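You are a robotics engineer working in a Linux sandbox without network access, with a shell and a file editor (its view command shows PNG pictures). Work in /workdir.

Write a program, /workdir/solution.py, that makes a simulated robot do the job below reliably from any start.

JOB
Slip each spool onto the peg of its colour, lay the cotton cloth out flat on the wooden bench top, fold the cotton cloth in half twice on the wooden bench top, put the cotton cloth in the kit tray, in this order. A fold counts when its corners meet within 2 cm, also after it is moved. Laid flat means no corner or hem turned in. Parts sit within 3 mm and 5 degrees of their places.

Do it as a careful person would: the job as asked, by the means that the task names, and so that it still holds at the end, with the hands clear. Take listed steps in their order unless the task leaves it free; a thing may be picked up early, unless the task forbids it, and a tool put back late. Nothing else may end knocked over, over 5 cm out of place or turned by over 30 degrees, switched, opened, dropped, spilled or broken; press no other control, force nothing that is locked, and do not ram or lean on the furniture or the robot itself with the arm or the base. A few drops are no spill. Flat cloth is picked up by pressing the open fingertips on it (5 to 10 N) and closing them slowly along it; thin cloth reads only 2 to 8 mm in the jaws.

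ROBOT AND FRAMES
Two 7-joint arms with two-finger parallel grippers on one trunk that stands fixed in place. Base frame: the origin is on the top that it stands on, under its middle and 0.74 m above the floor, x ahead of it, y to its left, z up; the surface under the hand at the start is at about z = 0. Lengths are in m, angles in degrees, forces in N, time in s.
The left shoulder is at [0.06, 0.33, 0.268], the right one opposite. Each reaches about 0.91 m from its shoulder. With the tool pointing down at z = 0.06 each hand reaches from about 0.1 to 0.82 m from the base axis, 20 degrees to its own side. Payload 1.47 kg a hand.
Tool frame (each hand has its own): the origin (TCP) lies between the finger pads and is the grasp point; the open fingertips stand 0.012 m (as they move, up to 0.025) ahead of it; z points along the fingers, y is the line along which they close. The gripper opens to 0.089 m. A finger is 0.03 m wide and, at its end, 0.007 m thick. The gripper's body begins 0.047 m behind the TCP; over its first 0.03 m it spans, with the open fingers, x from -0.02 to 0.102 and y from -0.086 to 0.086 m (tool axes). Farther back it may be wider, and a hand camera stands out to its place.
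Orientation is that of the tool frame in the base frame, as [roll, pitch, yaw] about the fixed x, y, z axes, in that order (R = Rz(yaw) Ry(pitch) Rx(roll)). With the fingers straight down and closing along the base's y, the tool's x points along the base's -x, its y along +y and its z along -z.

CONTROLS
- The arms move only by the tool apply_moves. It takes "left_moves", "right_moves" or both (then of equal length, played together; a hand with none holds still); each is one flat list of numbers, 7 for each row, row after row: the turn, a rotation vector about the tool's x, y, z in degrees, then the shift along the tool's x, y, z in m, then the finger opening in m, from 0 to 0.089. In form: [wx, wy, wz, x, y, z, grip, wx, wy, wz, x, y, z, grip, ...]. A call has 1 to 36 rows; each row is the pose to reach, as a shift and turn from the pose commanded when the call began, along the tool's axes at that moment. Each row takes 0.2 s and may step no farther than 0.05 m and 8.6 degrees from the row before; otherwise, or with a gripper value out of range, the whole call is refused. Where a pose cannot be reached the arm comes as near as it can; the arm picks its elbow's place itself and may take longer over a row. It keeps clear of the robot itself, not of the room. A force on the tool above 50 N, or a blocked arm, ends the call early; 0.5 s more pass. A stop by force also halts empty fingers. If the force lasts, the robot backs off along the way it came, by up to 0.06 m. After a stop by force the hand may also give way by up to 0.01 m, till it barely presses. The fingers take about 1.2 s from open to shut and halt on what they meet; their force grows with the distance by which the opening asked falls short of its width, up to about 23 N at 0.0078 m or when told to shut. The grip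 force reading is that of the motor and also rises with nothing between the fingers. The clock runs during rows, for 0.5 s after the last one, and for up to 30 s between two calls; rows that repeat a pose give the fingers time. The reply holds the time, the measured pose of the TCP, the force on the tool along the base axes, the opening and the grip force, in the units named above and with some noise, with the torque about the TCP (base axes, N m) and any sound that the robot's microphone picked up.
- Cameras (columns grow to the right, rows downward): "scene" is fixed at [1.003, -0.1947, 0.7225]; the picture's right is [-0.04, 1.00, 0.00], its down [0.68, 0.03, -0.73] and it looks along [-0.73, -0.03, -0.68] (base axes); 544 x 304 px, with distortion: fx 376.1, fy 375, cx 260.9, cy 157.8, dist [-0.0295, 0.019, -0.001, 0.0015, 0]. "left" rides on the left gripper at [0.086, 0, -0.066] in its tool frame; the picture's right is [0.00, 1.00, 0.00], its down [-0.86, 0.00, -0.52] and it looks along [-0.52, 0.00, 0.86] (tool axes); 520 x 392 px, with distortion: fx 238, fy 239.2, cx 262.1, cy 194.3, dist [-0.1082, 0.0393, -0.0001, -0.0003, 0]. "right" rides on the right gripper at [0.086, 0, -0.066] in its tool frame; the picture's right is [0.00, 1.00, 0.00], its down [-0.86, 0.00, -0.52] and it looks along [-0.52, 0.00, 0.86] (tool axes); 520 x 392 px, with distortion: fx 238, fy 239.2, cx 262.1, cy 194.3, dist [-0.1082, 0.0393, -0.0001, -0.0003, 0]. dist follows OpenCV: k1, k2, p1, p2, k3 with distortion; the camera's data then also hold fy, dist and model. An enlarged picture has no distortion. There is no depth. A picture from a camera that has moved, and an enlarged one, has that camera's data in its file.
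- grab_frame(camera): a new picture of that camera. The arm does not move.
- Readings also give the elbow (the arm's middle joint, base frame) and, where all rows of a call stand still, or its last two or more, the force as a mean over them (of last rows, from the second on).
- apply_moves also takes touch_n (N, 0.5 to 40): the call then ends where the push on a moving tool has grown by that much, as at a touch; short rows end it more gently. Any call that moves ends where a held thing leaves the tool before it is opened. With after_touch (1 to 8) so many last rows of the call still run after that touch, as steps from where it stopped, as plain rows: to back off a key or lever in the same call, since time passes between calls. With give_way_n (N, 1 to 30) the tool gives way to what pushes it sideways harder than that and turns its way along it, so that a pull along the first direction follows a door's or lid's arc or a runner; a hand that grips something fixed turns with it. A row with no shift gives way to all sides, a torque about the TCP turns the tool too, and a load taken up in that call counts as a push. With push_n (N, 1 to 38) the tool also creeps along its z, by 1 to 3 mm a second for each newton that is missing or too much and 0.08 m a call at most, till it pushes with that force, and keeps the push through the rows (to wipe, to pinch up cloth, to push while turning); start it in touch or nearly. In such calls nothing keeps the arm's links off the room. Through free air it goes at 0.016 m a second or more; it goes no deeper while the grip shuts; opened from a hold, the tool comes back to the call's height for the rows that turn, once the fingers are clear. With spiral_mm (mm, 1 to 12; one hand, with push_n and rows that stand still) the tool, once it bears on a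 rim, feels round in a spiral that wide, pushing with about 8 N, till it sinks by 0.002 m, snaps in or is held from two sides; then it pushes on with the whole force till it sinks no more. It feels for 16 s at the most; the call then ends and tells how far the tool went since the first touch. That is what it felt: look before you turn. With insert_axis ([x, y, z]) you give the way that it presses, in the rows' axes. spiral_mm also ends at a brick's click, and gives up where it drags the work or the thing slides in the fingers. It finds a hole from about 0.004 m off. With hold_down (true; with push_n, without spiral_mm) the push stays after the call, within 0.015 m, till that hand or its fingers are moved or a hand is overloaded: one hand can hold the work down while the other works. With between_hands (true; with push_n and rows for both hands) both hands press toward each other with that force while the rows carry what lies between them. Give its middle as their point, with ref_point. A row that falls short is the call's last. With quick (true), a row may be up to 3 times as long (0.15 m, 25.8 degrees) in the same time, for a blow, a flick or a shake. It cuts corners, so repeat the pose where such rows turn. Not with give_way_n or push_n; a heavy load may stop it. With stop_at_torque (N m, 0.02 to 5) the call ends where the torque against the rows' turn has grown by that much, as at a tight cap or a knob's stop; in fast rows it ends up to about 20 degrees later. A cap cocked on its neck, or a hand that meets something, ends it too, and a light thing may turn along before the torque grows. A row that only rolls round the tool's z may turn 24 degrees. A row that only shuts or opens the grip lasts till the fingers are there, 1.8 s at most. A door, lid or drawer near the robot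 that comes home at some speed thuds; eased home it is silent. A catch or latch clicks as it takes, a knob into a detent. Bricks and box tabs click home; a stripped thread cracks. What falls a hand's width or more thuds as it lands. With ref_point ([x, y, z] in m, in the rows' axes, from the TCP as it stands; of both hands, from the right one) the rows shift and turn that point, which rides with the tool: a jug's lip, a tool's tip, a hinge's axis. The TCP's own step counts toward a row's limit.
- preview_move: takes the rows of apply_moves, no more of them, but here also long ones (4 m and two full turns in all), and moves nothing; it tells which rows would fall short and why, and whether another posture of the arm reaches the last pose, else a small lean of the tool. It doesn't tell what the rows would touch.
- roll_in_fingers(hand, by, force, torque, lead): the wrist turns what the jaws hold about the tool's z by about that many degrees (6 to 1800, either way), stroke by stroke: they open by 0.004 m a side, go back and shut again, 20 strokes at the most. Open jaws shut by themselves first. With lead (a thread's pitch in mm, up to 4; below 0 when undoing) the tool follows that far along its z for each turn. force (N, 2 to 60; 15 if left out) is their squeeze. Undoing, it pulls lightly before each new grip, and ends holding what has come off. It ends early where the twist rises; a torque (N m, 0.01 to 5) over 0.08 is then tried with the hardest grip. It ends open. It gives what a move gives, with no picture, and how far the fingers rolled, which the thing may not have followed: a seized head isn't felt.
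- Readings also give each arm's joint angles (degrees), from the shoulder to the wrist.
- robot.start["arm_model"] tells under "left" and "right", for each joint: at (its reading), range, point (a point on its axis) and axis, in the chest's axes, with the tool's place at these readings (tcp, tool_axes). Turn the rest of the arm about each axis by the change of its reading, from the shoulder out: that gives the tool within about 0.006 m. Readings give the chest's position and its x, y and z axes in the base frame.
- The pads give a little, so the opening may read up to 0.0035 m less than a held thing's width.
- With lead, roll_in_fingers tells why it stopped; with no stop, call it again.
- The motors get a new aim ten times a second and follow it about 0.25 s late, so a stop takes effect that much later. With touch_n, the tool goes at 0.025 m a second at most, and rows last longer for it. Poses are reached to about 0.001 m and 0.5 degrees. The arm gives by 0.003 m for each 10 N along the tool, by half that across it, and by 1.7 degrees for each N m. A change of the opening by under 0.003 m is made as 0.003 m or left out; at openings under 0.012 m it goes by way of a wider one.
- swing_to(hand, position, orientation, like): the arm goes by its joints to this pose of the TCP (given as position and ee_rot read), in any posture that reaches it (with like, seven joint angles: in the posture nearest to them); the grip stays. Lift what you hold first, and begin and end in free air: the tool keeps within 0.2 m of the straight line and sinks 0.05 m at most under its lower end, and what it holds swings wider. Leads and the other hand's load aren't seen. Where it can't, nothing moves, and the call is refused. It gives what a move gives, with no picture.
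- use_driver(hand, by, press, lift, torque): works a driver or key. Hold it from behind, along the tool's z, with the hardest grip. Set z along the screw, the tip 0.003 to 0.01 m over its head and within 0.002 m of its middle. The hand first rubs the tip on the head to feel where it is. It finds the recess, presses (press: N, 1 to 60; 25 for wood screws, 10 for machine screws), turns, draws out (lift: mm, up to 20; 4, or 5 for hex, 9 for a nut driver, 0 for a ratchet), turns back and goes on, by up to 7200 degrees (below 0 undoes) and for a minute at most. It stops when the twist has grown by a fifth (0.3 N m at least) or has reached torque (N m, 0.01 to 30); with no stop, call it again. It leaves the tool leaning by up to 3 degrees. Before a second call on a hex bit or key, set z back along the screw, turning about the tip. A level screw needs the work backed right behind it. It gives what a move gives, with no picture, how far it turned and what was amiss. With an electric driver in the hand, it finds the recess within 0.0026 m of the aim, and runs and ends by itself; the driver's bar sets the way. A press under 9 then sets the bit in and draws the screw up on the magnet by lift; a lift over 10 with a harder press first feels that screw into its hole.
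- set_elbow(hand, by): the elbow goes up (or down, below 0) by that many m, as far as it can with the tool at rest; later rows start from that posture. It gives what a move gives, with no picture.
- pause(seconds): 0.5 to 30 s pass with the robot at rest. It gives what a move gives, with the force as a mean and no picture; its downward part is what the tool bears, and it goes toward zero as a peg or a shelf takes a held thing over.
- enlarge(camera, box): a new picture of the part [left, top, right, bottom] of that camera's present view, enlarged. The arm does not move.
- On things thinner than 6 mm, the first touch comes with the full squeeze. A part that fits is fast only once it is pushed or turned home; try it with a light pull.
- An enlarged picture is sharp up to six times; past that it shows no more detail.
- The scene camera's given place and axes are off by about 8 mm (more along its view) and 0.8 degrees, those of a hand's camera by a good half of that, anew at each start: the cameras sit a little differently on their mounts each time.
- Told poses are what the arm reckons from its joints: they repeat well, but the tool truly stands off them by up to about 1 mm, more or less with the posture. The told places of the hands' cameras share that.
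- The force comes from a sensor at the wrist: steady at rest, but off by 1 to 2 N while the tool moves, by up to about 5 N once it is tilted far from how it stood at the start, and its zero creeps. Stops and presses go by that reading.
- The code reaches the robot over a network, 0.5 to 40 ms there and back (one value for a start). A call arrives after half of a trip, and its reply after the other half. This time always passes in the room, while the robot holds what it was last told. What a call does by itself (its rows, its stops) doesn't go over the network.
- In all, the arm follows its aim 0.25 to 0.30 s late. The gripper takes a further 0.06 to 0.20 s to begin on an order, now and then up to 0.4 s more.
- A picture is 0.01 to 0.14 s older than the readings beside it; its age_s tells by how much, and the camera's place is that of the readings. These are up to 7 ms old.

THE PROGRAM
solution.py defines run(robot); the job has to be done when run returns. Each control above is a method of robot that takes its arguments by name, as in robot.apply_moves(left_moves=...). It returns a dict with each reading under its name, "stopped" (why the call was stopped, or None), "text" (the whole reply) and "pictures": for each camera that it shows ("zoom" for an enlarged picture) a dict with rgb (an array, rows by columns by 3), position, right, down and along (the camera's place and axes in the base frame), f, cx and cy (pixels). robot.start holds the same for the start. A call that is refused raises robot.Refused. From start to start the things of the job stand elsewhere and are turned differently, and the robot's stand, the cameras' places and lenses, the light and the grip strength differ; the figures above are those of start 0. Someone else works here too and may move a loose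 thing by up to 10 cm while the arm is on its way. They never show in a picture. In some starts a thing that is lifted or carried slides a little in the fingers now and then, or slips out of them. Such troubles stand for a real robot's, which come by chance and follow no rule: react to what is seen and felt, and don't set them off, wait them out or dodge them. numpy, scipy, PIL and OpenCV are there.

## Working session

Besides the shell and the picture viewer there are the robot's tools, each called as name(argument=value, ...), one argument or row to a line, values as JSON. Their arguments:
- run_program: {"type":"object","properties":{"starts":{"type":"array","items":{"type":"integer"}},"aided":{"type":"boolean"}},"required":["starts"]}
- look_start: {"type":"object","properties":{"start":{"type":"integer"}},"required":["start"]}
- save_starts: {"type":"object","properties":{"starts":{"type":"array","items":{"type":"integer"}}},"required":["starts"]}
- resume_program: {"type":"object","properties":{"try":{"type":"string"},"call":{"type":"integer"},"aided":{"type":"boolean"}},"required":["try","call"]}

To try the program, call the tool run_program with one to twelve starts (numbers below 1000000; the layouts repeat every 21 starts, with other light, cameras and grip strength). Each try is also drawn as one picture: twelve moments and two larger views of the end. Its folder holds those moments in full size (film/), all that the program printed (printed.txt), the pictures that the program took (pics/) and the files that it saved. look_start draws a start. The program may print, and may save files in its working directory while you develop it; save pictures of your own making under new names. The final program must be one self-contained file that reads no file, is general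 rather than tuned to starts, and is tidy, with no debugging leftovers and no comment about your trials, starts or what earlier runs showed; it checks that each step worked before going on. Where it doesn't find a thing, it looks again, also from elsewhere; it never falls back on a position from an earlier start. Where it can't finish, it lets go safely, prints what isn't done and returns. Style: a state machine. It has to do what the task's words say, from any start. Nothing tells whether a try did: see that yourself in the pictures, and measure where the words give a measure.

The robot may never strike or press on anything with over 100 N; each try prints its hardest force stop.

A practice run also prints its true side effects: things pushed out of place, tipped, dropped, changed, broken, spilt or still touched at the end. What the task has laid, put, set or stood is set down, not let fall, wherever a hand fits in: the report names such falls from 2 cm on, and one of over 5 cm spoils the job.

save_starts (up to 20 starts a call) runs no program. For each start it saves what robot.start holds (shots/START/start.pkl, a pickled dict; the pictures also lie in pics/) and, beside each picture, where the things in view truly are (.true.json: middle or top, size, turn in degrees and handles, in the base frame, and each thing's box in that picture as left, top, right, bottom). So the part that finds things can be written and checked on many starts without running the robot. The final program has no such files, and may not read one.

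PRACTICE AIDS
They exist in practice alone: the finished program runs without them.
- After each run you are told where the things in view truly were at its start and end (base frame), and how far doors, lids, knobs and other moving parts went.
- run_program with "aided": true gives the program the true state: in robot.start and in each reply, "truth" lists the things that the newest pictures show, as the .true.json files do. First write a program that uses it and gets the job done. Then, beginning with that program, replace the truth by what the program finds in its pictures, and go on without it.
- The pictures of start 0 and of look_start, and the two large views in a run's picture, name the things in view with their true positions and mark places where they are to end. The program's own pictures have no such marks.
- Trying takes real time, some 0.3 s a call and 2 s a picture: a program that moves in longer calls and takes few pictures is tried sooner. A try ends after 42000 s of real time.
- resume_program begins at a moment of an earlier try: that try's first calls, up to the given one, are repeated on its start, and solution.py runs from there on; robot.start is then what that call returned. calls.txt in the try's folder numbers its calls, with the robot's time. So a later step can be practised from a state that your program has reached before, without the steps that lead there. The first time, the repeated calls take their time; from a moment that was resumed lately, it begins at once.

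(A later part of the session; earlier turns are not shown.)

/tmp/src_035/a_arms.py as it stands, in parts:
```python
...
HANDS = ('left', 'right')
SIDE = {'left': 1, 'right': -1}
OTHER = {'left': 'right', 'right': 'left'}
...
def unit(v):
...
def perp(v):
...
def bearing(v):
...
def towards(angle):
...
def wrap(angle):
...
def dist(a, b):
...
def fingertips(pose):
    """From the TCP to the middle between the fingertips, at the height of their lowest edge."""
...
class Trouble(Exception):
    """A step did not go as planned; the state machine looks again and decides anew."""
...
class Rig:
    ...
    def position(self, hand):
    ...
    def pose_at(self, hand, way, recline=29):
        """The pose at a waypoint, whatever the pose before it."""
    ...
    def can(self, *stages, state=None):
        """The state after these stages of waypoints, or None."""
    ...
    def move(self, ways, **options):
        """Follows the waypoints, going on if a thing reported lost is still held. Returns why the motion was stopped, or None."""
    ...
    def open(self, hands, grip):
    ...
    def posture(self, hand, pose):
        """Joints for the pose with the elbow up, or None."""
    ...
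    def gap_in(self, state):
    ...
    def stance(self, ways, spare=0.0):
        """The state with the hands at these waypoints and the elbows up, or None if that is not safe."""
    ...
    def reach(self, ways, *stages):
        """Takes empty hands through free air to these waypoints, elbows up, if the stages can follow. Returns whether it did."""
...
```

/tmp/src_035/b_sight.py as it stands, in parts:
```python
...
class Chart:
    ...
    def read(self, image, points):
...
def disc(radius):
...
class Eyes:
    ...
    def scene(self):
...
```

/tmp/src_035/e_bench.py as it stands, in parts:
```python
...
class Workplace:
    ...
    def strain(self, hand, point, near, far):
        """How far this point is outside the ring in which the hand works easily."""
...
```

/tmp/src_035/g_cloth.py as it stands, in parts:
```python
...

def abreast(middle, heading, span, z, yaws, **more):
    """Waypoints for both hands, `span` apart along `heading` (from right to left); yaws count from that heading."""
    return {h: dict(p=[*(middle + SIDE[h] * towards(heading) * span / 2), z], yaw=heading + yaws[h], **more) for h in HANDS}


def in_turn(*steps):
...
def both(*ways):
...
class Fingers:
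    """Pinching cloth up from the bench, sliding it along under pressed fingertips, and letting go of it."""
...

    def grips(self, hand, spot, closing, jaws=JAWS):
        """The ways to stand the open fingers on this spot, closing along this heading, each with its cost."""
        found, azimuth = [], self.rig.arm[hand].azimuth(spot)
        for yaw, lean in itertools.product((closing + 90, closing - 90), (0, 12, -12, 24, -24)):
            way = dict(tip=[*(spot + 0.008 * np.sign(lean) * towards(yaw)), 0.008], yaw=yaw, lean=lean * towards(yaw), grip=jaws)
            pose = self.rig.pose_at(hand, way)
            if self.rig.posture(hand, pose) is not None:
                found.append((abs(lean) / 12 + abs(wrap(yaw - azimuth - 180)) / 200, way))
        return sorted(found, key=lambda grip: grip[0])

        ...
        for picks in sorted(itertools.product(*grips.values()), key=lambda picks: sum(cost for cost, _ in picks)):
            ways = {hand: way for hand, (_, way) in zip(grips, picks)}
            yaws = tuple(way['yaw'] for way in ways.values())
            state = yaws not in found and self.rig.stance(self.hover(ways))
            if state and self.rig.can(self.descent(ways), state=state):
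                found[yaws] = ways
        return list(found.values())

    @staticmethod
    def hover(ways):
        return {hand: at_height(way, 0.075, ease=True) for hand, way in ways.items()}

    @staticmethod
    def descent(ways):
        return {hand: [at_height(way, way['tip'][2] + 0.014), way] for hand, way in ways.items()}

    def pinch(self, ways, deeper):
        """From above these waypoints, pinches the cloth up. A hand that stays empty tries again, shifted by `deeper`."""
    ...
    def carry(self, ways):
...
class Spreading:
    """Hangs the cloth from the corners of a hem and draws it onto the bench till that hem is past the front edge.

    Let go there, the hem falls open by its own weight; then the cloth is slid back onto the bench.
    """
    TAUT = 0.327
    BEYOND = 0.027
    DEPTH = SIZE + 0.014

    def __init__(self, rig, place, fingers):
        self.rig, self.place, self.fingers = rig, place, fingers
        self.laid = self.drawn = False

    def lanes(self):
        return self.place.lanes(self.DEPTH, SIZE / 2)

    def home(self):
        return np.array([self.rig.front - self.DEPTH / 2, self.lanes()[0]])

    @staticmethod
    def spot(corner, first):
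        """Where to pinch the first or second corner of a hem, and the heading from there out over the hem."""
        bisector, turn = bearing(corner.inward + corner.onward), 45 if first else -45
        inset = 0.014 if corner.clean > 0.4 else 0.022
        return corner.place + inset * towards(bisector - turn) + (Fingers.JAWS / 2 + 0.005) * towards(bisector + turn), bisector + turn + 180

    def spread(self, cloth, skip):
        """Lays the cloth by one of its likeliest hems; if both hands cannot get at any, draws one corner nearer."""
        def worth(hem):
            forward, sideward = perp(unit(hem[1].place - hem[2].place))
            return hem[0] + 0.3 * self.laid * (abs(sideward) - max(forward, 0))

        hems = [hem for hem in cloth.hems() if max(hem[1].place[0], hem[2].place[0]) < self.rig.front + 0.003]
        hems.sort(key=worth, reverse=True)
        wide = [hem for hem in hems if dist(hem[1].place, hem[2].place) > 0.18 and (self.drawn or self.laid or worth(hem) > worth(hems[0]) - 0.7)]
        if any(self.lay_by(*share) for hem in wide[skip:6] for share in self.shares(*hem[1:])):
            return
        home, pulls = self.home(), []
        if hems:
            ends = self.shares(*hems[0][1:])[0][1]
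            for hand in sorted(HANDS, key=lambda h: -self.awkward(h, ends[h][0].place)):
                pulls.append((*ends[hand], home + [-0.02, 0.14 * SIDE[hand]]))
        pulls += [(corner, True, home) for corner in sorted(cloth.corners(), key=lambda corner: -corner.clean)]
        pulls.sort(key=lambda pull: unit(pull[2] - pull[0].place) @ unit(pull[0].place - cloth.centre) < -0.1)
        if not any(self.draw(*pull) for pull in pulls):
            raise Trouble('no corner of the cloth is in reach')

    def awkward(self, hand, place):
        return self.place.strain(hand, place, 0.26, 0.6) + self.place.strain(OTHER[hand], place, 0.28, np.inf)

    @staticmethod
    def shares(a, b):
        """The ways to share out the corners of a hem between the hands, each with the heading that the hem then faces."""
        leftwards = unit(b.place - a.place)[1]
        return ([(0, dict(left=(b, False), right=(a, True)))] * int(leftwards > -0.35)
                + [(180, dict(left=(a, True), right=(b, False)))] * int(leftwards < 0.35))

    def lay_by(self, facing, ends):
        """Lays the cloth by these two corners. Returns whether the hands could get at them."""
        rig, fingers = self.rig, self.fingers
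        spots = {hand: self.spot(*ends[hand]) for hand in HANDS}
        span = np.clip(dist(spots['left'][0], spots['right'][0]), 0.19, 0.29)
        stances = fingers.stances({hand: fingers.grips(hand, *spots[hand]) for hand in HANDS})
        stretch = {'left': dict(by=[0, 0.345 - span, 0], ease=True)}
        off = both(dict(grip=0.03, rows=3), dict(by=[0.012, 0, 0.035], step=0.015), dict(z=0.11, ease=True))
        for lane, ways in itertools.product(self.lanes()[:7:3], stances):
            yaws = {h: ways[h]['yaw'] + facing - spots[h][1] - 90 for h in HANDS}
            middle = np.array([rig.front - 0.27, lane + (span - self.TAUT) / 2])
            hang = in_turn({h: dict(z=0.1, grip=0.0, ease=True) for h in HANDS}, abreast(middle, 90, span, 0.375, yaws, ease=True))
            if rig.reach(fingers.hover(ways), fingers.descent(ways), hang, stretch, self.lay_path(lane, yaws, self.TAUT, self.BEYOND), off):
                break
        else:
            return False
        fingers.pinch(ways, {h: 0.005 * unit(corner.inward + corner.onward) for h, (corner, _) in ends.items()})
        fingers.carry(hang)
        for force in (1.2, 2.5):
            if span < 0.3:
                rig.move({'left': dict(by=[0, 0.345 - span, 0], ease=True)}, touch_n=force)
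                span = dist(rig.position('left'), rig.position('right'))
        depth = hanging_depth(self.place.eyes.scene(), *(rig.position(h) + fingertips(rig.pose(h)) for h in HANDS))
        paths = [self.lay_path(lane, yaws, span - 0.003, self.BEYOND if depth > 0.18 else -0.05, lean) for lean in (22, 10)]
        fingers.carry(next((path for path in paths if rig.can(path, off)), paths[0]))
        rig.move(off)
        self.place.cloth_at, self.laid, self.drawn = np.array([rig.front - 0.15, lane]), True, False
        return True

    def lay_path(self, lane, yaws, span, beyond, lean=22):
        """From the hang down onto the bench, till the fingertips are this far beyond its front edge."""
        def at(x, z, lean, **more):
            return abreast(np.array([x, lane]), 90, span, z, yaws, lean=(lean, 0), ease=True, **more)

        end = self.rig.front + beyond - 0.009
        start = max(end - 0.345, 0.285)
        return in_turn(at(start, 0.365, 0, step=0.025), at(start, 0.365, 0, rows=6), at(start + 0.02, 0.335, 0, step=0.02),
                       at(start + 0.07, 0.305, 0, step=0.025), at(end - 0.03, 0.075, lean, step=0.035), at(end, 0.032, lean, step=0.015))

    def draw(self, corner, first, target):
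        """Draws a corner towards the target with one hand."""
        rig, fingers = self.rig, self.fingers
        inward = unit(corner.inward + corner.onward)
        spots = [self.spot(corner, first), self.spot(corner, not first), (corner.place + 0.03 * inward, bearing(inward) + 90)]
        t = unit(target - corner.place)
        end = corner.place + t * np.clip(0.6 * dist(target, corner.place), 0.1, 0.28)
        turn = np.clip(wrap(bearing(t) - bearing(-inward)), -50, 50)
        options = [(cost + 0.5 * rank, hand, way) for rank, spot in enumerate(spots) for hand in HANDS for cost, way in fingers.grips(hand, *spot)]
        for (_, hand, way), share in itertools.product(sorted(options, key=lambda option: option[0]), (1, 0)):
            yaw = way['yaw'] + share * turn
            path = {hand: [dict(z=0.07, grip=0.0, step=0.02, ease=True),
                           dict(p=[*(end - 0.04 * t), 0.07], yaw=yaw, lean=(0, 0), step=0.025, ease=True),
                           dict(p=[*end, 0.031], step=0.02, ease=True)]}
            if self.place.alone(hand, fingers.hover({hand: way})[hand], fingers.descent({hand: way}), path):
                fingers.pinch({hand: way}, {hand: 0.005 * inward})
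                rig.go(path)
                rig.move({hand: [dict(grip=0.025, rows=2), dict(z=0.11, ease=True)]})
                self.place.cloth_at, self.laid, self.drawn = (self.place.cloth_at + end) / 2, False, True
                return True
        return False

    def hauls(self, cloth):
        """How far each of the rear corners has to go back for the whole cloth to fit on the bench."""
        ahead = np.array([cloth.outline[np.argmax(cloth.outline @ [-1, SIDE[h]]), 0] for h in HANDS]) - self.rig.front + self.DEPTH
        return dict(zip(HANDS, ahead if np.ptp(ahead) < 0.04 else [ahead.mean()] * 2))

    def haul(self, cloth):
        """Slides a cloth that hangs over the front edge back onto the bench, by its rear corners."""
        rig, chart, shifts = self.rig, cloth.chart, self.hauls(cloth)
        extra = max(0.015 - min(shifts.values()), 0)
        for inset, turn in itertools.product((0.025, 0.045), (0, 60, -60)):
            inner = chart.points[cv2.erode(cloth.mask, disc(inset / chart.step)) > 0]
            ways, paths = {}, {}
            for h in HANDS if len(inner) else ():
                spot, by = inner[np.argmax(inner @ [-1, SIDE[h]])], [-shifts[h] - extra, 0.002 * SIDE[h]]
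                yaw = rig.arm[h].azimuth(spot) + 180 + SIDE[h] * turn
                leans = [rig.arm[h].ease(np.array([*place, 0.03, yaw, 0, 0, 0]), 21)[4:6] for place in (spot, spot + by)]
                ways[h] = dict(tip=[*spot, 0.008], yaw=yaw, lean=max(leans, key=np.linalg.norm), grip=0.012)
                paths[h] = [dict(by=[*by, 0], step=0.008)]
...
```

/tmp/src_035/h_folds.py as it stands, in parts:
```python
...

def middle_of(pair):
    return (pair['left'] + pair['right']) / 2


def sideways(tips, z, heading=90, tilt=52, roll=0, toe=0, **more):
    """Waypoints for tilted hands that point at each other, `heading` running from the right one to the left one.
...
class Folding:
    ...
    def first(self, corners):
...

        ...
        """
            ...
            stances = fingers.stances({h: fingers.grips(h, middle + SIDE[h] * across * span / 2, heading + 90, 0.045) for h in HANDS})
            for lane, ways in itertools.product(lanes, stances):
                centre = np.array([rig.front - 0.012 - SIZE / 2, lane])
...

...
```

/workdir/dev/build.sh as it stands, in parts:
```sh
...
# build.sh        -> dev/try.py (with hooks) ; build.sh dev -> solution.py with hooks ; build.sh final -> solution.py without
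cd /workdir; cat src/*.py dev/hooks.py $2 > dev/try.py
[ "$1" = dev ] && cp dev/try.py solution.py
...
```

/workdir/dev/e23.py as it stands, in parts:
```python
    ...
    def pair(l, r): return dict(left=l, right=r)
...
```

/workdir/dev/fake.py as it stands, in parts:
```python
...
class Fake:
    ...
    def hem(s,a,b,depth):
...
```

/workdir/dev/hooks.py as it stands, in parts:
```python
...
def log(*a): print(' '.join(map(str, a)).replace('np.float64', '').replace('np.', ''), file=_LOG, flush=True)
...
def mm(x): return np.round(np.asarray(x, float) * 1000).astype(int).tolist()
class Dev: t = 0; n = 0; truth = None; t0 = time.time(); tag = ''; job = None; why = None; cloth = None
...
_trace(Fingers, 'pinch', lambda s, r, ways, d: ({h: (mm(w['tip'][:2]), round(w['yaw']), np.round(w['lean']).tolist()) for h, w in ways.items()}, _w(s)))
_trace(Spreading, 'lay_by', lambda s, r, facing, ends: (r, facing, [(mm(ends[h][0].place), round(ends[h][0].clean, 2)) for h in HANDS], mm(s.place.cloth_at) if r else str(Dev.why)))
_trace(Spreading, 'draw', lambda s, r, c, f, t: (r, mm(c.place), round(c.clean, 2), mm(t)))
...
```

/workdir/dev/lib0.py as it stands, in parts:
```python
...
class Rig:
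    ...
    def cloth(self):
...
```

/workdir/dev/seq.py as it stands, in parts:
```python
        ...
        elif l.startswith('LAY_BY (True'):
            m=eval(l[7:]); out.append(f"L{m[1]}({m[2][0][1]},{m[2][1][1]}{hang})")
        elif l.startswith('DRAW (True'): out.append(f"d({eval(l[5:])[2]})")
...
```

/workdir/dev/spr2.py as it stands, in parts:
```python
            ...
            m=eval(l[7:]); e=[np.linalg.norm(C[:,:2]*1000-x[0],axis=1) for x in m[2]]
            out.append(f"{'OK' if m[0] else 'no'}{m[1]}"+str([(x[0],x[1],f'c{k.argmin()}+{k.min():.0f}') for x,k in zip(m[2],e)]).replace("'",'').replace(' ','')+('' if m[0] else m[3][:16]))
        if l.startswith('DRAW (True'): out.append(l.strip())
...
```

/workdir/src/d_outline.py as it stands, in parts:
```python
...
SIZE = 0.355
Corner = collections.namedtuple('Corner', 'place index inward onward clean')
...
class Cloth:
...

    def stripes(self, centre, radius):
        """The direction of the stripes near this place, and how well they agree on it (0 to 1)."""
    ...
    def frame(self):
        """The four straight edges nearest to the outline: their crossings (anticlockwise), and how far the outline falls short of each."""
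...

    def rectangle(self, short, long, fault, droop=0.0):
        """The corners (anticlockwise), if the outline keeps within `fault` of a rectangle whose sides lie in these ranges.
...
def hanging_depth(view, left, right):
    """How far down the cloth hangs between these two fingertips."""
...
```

```bash
cd /workdir; python3 - <<'E'
p='src/g_cloth.py'; s=open(p).read()
a=s.index('    def grips(self'); b=s.index('    @staticmethod\n    def hover')
s=s[:a]+'''    def grips(self, hand, spot, closing, jaws=JAWS, skews=(0,)):
        """The ways to stand the open fingers on this spot, closing along this heading, each with its cost and the arm's state."""
        found, azimuth = [], self.rig.arm[hand].azimuth(spot)
        for side, skew, lean in itertools.product((90, -90), skews, (0, 12, -12, 24, -24)):
            yaw = closing + side + skew
            way = dict(tip=[*(spot + 0.008 * np.sign(lean) * towards(yaw)), 0.008], yaw=yaw, lean=lean * towards(yaw), grip=jaws)
            pose = self.rig.pose_at(hand, way)
            q = self.rig.posture(hand, pose)
            if q is not None:
                found.append(Grip(abs(lean) / 12 + abs(skew) / 12 + abs(wrap(yaw - azimuth - 180)) / 200, way, (pose, q)))
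        return found

    def stances(self, grips):
        """The safe ways to use one of these grips for each hand at once, the cheapest for each set of yaws."""
        rig, found = self.rig, set()
        for picks in sorted(itertools.product(*grips.values()), key=lambda picks: sum(grip.cost for grip in picks)):
            ways = {hand: grip.way for hand, grip in zip(grips, picks)}
            yaws = tuple(way['yaw'] for way in ways.values())
            if yaws not in found and rig.gap_in({hand: grip.state for hand, grip in zip(grips, picks)}) > -0.003:
                state = rig.stance(self.hover(ways))
                if state and rig.can(self.descent(ways), state=state):
                    found.add(yaws)
                    yield ways

'''+s[b:]
s=s.replace('''def abreast(middle''','''Grip = collections.namedtuple('Grip', 'cost way state')
Spot = collections.namedtuple('Spot', 'place outward deeper jaws')
Spot.__doc__ = """Where to pinch, the heading from there out over the hem, the shift for a second try, and the opening of the fingers."""


def middle_of(pair):
    return (pair['left'] + pair['right']) / 2


def abreast(middle''')
a=s.index('    TAUT = 0.327'); b=s.index('    def lay_path')
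s=s[:a]+'''    TAUT = 0.327
    BEYOND = 0.023
    DEPTH = SIZE + 0.014
    THIN = 0.04

    def __init__(self, rig, place, fingers):
        self.rig, self.place, self.fingers = rig, place, fingers
        self.laid = self.drawn = False
        self.area, self.stale = 0.0, 0
        self.dice = np.random.default_rng(0)

    def lanes(self):
        return self.place.lanes(self.DEPTH, SIZE / 2)

    def home(self):
        return np.array([self.rig.front - self.DEPTH / 2, self.lanes()[0]])

    @staticmethod
    def spot(corner, first):
        """The spot for the first or the second corner of a hem."""
        bisector, turn = bearing(corner.inward + corner.onward), 45 if first else -45
        inset = 0.014 if corner.clean > 0.4 else 0.022
        return Spot(corner.place + inset * towards(bisector - turn) + (Fingers.JAWS / 2 + 0.005) * towards(bisector + turn),
                    bisector + turn + 180, 0.005 * towards(bisector), Fingers.JAWS)

    def top_layer(self, cloth):
        """Two spots some way apart within the outline, for light pinches that take only what lies on top."""
        inner = cloth.inner(0.022)
        axis = np.linalg.eigh(np.cov(cloth.outline.T))[1][:, 1]
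        for turn in (0, 40, -40) if len(inner) else ():
            along, aside = towards(bearing(axis) + turn), self.dice.uniform(-0.06, 0.06)
            places = [inner[np.linalg.norm(inner - cloth.centre - aside * perp(along) - k * along, axis=1).argmin()] for k in (-0.115, 0.115)]
            yield [Spot(place, bearing(along) - 90, 0.004 * unit(cloth.centre - place), self.THIN) for place in places]

    def choices(self, cloth):
        """Pairs of spots to hang the cloth from, as (worth, first, second), the best first.

        A nearly flat cloth is taken by its worst corners. The longer it has not opened up, the more a fresh grip is worth.
        """
        def sideways(a, b):
            forward, sideward = perp(unit(a.place - b.place))
            return 0.3 * self.laid * (abs(sideward) - max(forward, 0))

        nearly = cloth.area > (0.85 if self.stale else 0.96) * SIZE ** 2
        hems = nearly and cloth.flawed_hems() or cloth.hems()
        pairs = [(worth + sideways(a, b), self.spot(a, True), self.spot(b, False)) for worth, a, b in hems]
        if self.stale and not nearly:
            pairs += [(1 + 0.6 * self.stale, *spots) for spots in self.top_layer(cloth)]
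        return sorted((pair for pair in pairs if max(spot.place[0] for spot in pair[1:]) < self.rig.front - 0.005), key=lambda pair: -pair[0])

    def spread(self, cloth, skip):
        """Lays the cloth by the likeliest pair of spots; if both hands cannot get at it, draws one corner nearer."""
        self.stale = 0 if cloth.area > self.area + 0.01 else self.stale + 1
        self.area = cloth.area
        pairs = self.choices(cloth)
        for worth, a, b in pairs[skip:7]:
            if self.drawn or self.laid or skip or worth > pairs[0][0] - 0.25:
                if dist(a.place, b.place) > 0.15 and any(self.lay_by(*share) for share in self.shares(a, b)):
                    self.stale = -1 if a.jaws == self.THIN else self.stale
                    return
        home, pulls = self.home(), []
        for _, a, b in sorted(cloth.hems(), key=lambda hem: -hem[0])[:1]:
            ends = self.shares(a, b)[0][1]
            for hand in sorted(HANDS, key=lambda h: -self.awkward(h, ends[h].place)):
                pulls.append((ends[hand], ends[hand] is a, home + [-0.02, 0.14 * SIDE[hand]]))
        pulls += [(corner, True, home) for corner in sorted(cloth.corners(), key=lambda corner: -corner.clean)]
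        pulls.sort(key=lambda pull: unit(pull[2] - pull[0].place) @ unit(pull[0].place - cloth.centre) < -0.1)
        if not any(self.draw(*pull) for pull in pulls if pull[0].place[0] < self.rig.front):
            raise Trouble('no corner of the cloth is in reach')

    def awkward(self, hand, place):
        return self.place.strain(hand, place, 0.26, 0.6) + self.place.strain(OTHER[hand], place, 0.28, np.inf)

    @staticmethod
    def shares(a, b):
        """The ways to share out the ends of a hem between the hands, each with the heading that the hem then faces."""
        leftwards = unit(b.place - a.place)[1]
        ways = [(leftwards + 0.35, 0, dict(left=b, right=a)), (-leftwards - 0.35, 180, dict(left=a, right=b))]
        return [way[1:] for way in sorted(ways, key=lambda way: -way[0]) if way[0] > -0.95]

    def hoist(self, ways, middle, span, yaws):
        """From these pinches up into the hang, turning the line between the hands on the way."""
        tips = {h: np.array(ways[h]['tip'][:2]) for h in HANDS}
        heading = 90 + wrap(bearing(tips['left'] - tips['right']) - 90)
        first, last = np.array([*middle_of(tips), heading, dist(*tips.values())]), np.array([*middle, 90, span])
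        steps = [{h: dict(z=0.1, grip=0.0, ease=True) for h in HANDS}]
        for share in np.linspace(0, 1, 3 + int(abs(heading - 90) / 40))[1:]:
            x, y, turned, apart = first + share * (last - first)
            own = {h: yaws[h] - (1 - share) * wrap(yaws[h] + heading - ways[h]['yaw']) for h in HANDS}
            steps.append(abreast(np.array([x, y]), turned, apart, 0.1 + 0.275 * share ** 0.6, own, lean=(0, 0), ease=True))
        return in_turn(*steps)

    def lay_by(self, facing, spots):
        """Lays the cloth by these two spots. Returns whether the hands could get at them.

        Only a cloth that hangs wide and long is let go past the edge: a bunched one could pull itself off the bench.
        """
        rig, fingers = self.rig, self.fingers
        span = np.clip(dist(spots['left'].place, spots['right'].place) - 0.008, 0.155, 0.29)
        grips = {h: fingers.grips(h, spot.place, spot.outward, spot.jaws, (0, 25, -25)) for h, spot in spots.items()}
        stretch = {'left': dict(by=[0, 0.345 - span, 0], ease=True)}
        off = both(dict(grip=0.03, rows=3), dict(by=[0.012, 0, 0.035], step=0.015), dict(z=0.11, ease=True))
        for ways, lane in ((ways, lane) for ways in itertools.islice(fingers.stances(grips), 14) for lane in self.lanes()[:7:3]):
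            yaws = {h: ways[h]['yaw'] + facing - spots[h].outward - 90 for h in HANDS}
            hang = self.hoist(ways, [rig.front - 0.27, lane + (span - self.TAUT) / 2], span, yaws)
            stages = fingers.descent(ways), hang, stretch, self.lay_path(lane, yaws, self.TAUT, self.BEYOND), off
            if rig.reach(fingers.hover(ways), *stages):
                break
        else:
            return False
        fingers.pinch(ways, {h: spot.deeper for h, spot in spots.items()})
        fingers.carry(hang)
        for force in (1.2, 2.5):
            if span < 0.3:
                rig.move({'left': dict(by=[0, 0.345 - span, 0], ease=True)}, touch_n=force)
                span = dist(rig.position('left'), rig.position('right'))
        depth = hanging_depth(self.place.eyes.scene(), *(rig.position(h) + fingertips(rig.pose(h)) for h in HANDS))
        paths = [self.lay_path(lane, yaws, span - 0.003, self.BEYOND if depth > 0.25 and span > 0.26 else -0.07, lean) for lean in (22, 10)]
        fingers.carry(next((path for path in paths if rig.can(path, off)), paths[0]))
        rig.move(off)
        self.place.cloth_at, self.laid, self.drawn = np.array([rig.front - 0.15, lane]), True, False
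        return True

'''+s[b:]
s=s.replace('''        spots = [self.spot(corner, first), self.spot(corner, not first), (corner.place + 0.03 * inward, bearing(inward) + 90)]''',
'''        spots = [self.spot(corner, first)[:2], self.spot(corner, not first)[:2], (corner.place + 0.03 * inward, bearing(inward) + 90)]''')
s=s.replace('''options = [(cost + 0.5 * rank, hand, way) for rank, spot in enumerate(spots) for hand in HANDS for cost, way in fingers.grips(hand, *spot)]''',
'''options = [(grip.cost + 0.5 * rank, hand, grip.way) for rank, spot in enumerate(spots) for hand in HANDS for grip in fingers.grips(hand, *spot)]''')
s=s.replace('''rig, chart, shifts = self.rig, cloth.chart, self.hauls(cloth)''','''rig, shifts = self.rig, self.hauls(cloth)''')
s=s.replace('''            inner = chart.points[cv2.erode(cloth.mask, disc(inset / chart.step)) > 0]
            ways, paths = {}, {}''','''            inner, ways, paths = cloth.inner(inset), {}, {}''')
open(p,'w').write(s)

p='src/h_folds.py'; s=open(p).read()
s=s.replace('''def middle_of(pair):
    return (pair['left'] + pair['right']) / 2


''','')
s=s.replace('''            for lane, ways in itertools.product(lanes, stances):''','''            for lane, ways in itertools.product(lanes, stances):''')
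open(p,'w').write(s)

p='src/d_outline.py'; s=open(p).read()
s=s.replace('''    def stripes(self, centre''','''    def inner(self, inset):
        """The points of the cloth that are this far within its outline."""
        return self.chart.points[cv2.erode(self.mask, disc(inset / self.chart.step)) > 0]

    def stripes(self, centre''')
s=s.replace('''    def rectangle(self''','''    def flawed_hems(self):
        """The hems of a nearly flat cloth, as (worth, first, second): the more of their corners is missing, the more they are worth."""
        places, gaps = self.frame() or ([], [])
        corners = []
        for k, (place, gap) in enumerate(zip(places, gaps)):
            inward, onward = unit(places[k - 1] - place), unit(places[k - 3] - place)
            corners.append(Corner(place + 0.6 * gap * unit(inward + onward), k, inward, onward, 1.0))
        return [(60 * (gaps[k - 1] + gaps[k]), corners[k - 1], corners[k]) for k in range(len(corners))]

    def rectangle(self''')
open(p,'w').write(s)

p='dev/hooks.py'; s=open(p).read()
s=s.replace("[(mm(ends[h][0].place), round(ends[h][0].clean, 2)) for h in HANDS]","[(mm(ends[h].place), getattr(Dev, 'worths', {}).get(id(ends[h]), 0)) for h in HANDS]")
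s+='''_choices = Spreading.choices
def _choices2(self, cloth):
    r = _choices(self, cloth); Dev.worths = {}
    for k, (w, a, b) in enumerate(r): Dev.worths[id(a)] = Dev.worths[id(b)] = f"{'fresh' if a.jaws < 0.045 else '#'}{k}:{w:.1f}"
    log('CHOICES', 'stale', self.stale, [(round(float(w), 1), mm(a.place), mm(b.place)) for w, a, b in r[:4]]); return r
Spreading.choices = _choices2
'''
open(p,'w').write(s)
p='dev/seq.py'; s=open(p).read()
s=s.replace('''f"L{m[1]}({m[2][0][1]},{m[2][1][1]}{hang})"''','''f"L{m[1]}({m[2][0][1]}{hang})"''')
open(p,'w').write(s)
p='dev/spr2.py'; s=open(p).read()
s=s.replace("(x[0],x[1],f'c","(x[0],f'c").replace('''f"{'OK' if m[0] else 'no'}{m[1]}"''','''f"{'OK' if m[0] else 'no'}{m[1]}{m[2][0][1]}"''')
open(p,'w').write(s)
E
dev/build.sh x; cd dev; (python3 spr2.py 035 24:72 26:74 27:72 29:72 32:72 34:74 > /tmp/a.txt 2>&1 &  sleep 1; sed 's/load(8,/load(9,/' spr2.py > spr3.py; python3 spr3.py 035 26:130L 24:165L 24:227L 26:98L 34:104L 29:168L 27:174 > /tmp/b.txt 2>&1; wait); cat /tmp/a.txt /tmp/b.txt
```

```text
24:72 0 s DRAW (True, [380, -260], 0.11, [436, -75]) 
26:74 0 s DRAW (True, [175, -215], 0.14, [416, 80]) 
27:72 1 s OK0#1:1.5[([311,-319],c2+48),([198,-428],c0+37)] 
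29:72 1 s OK0#0:2.5[([208,-271],c3+22),([366,-370],c2+34)] 
32:72 1 s OK180#1:0.8[([358,-190],c2+104),([249,-341],c0+23)] 
34:74 0 s DRAW (True, [201, -325], 0.01, [416, 20]) 
26:130L 1 s OK0#0:3.0[([241,-49],c0+34),([549,3],c3+33)] 
24:165L 1 s OK0#0:1.7[([267,58],c1+8),([584,72],c2+35)] 
24:227L 1 s OK0#0:1.2[([274,106],c0+37),([585,82],c1+33)] 
26:98L 1 s OK180#0:1.6[([444,56],c3+20),([418,-171],c2+43)] 
34:104L 1 s no180#0:3.1[([429,75],c0+41),([206,-128],c1+32)]l23rim-9 no0#0:3.1[([206,-128],c1+32),([429,75],c0+41)]r31rim-9 OK180#1:2.8[([201,-106],c1+32),([450,-266],c2+29)] 
29:168L 1 s OK180#0:2.8[([287,88],c3+27),([257,-223],c2+41)] 
27:174 1 s OK0#0:2.2[([413,383],c3+117),([348,239],c2+206)] 
```

```bash
cd /workdir; ls src dev; wc -l src/*
```

```text
dev:
a_arms_old.txt
b_sight_old.txt
build.sh
comp.py
dry.py
dryall.sh
e1.py
e10.py
e11.py
e12.py
e13.py
e14.py
e15.py
e16.py
e17.py
e18.py
e19.py
e2.py
e20.py
e21.py
e22.py
e23.py
e24.py
e25.py
e26.py
e3.py
e4.py
e5.py
e6.py
e7.py
e8.py
e9.py
fake.py
fake_old.py
flat.py
geo.py
hang.py
hang1.py
hang2.py
hem2.py
hemdata.py
hemfit.py
hemshow.py
hooks.py
hooks_old.py
kin.py
kinO.py
kinS.py
kinT.py
kinU.py
kinV.py
lay.py
lays.py
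lib0.py
lib12.py
m1.png
m2.png
mont.py
nospools.py
notch.py
off.py
offs.py
over.py
resume.py
search2.py
search3.py
seq.py
sheet.py
spr.py
spr2.py
spr3.py
stopafter.py
sum.py
t1.py
t2.py
t3.py
t4.py
t5.py
t6.py
t_cal.py
tags.py
top.py
trace.py
try.py
v1.png
vis.py
why.py
why2.py
world.py
x.py
zc.py

src:
a_arms.py
b_sight.py
c_kit.py
d_outline.py
e_bench.py
f_spools.py
g_cloth.py
h_folds.py
i_job.py
  453 src/a_arms.py
  224 src/b_sight.py
  114 src/c_kit.py
  156 src/d_outline.py
  146 src/e_bench.py
   96 src/f_spools.py
  304 src/g_cloth.py
  249 src/h_folds.py
  122 src/i_job.py
 1864 total
```

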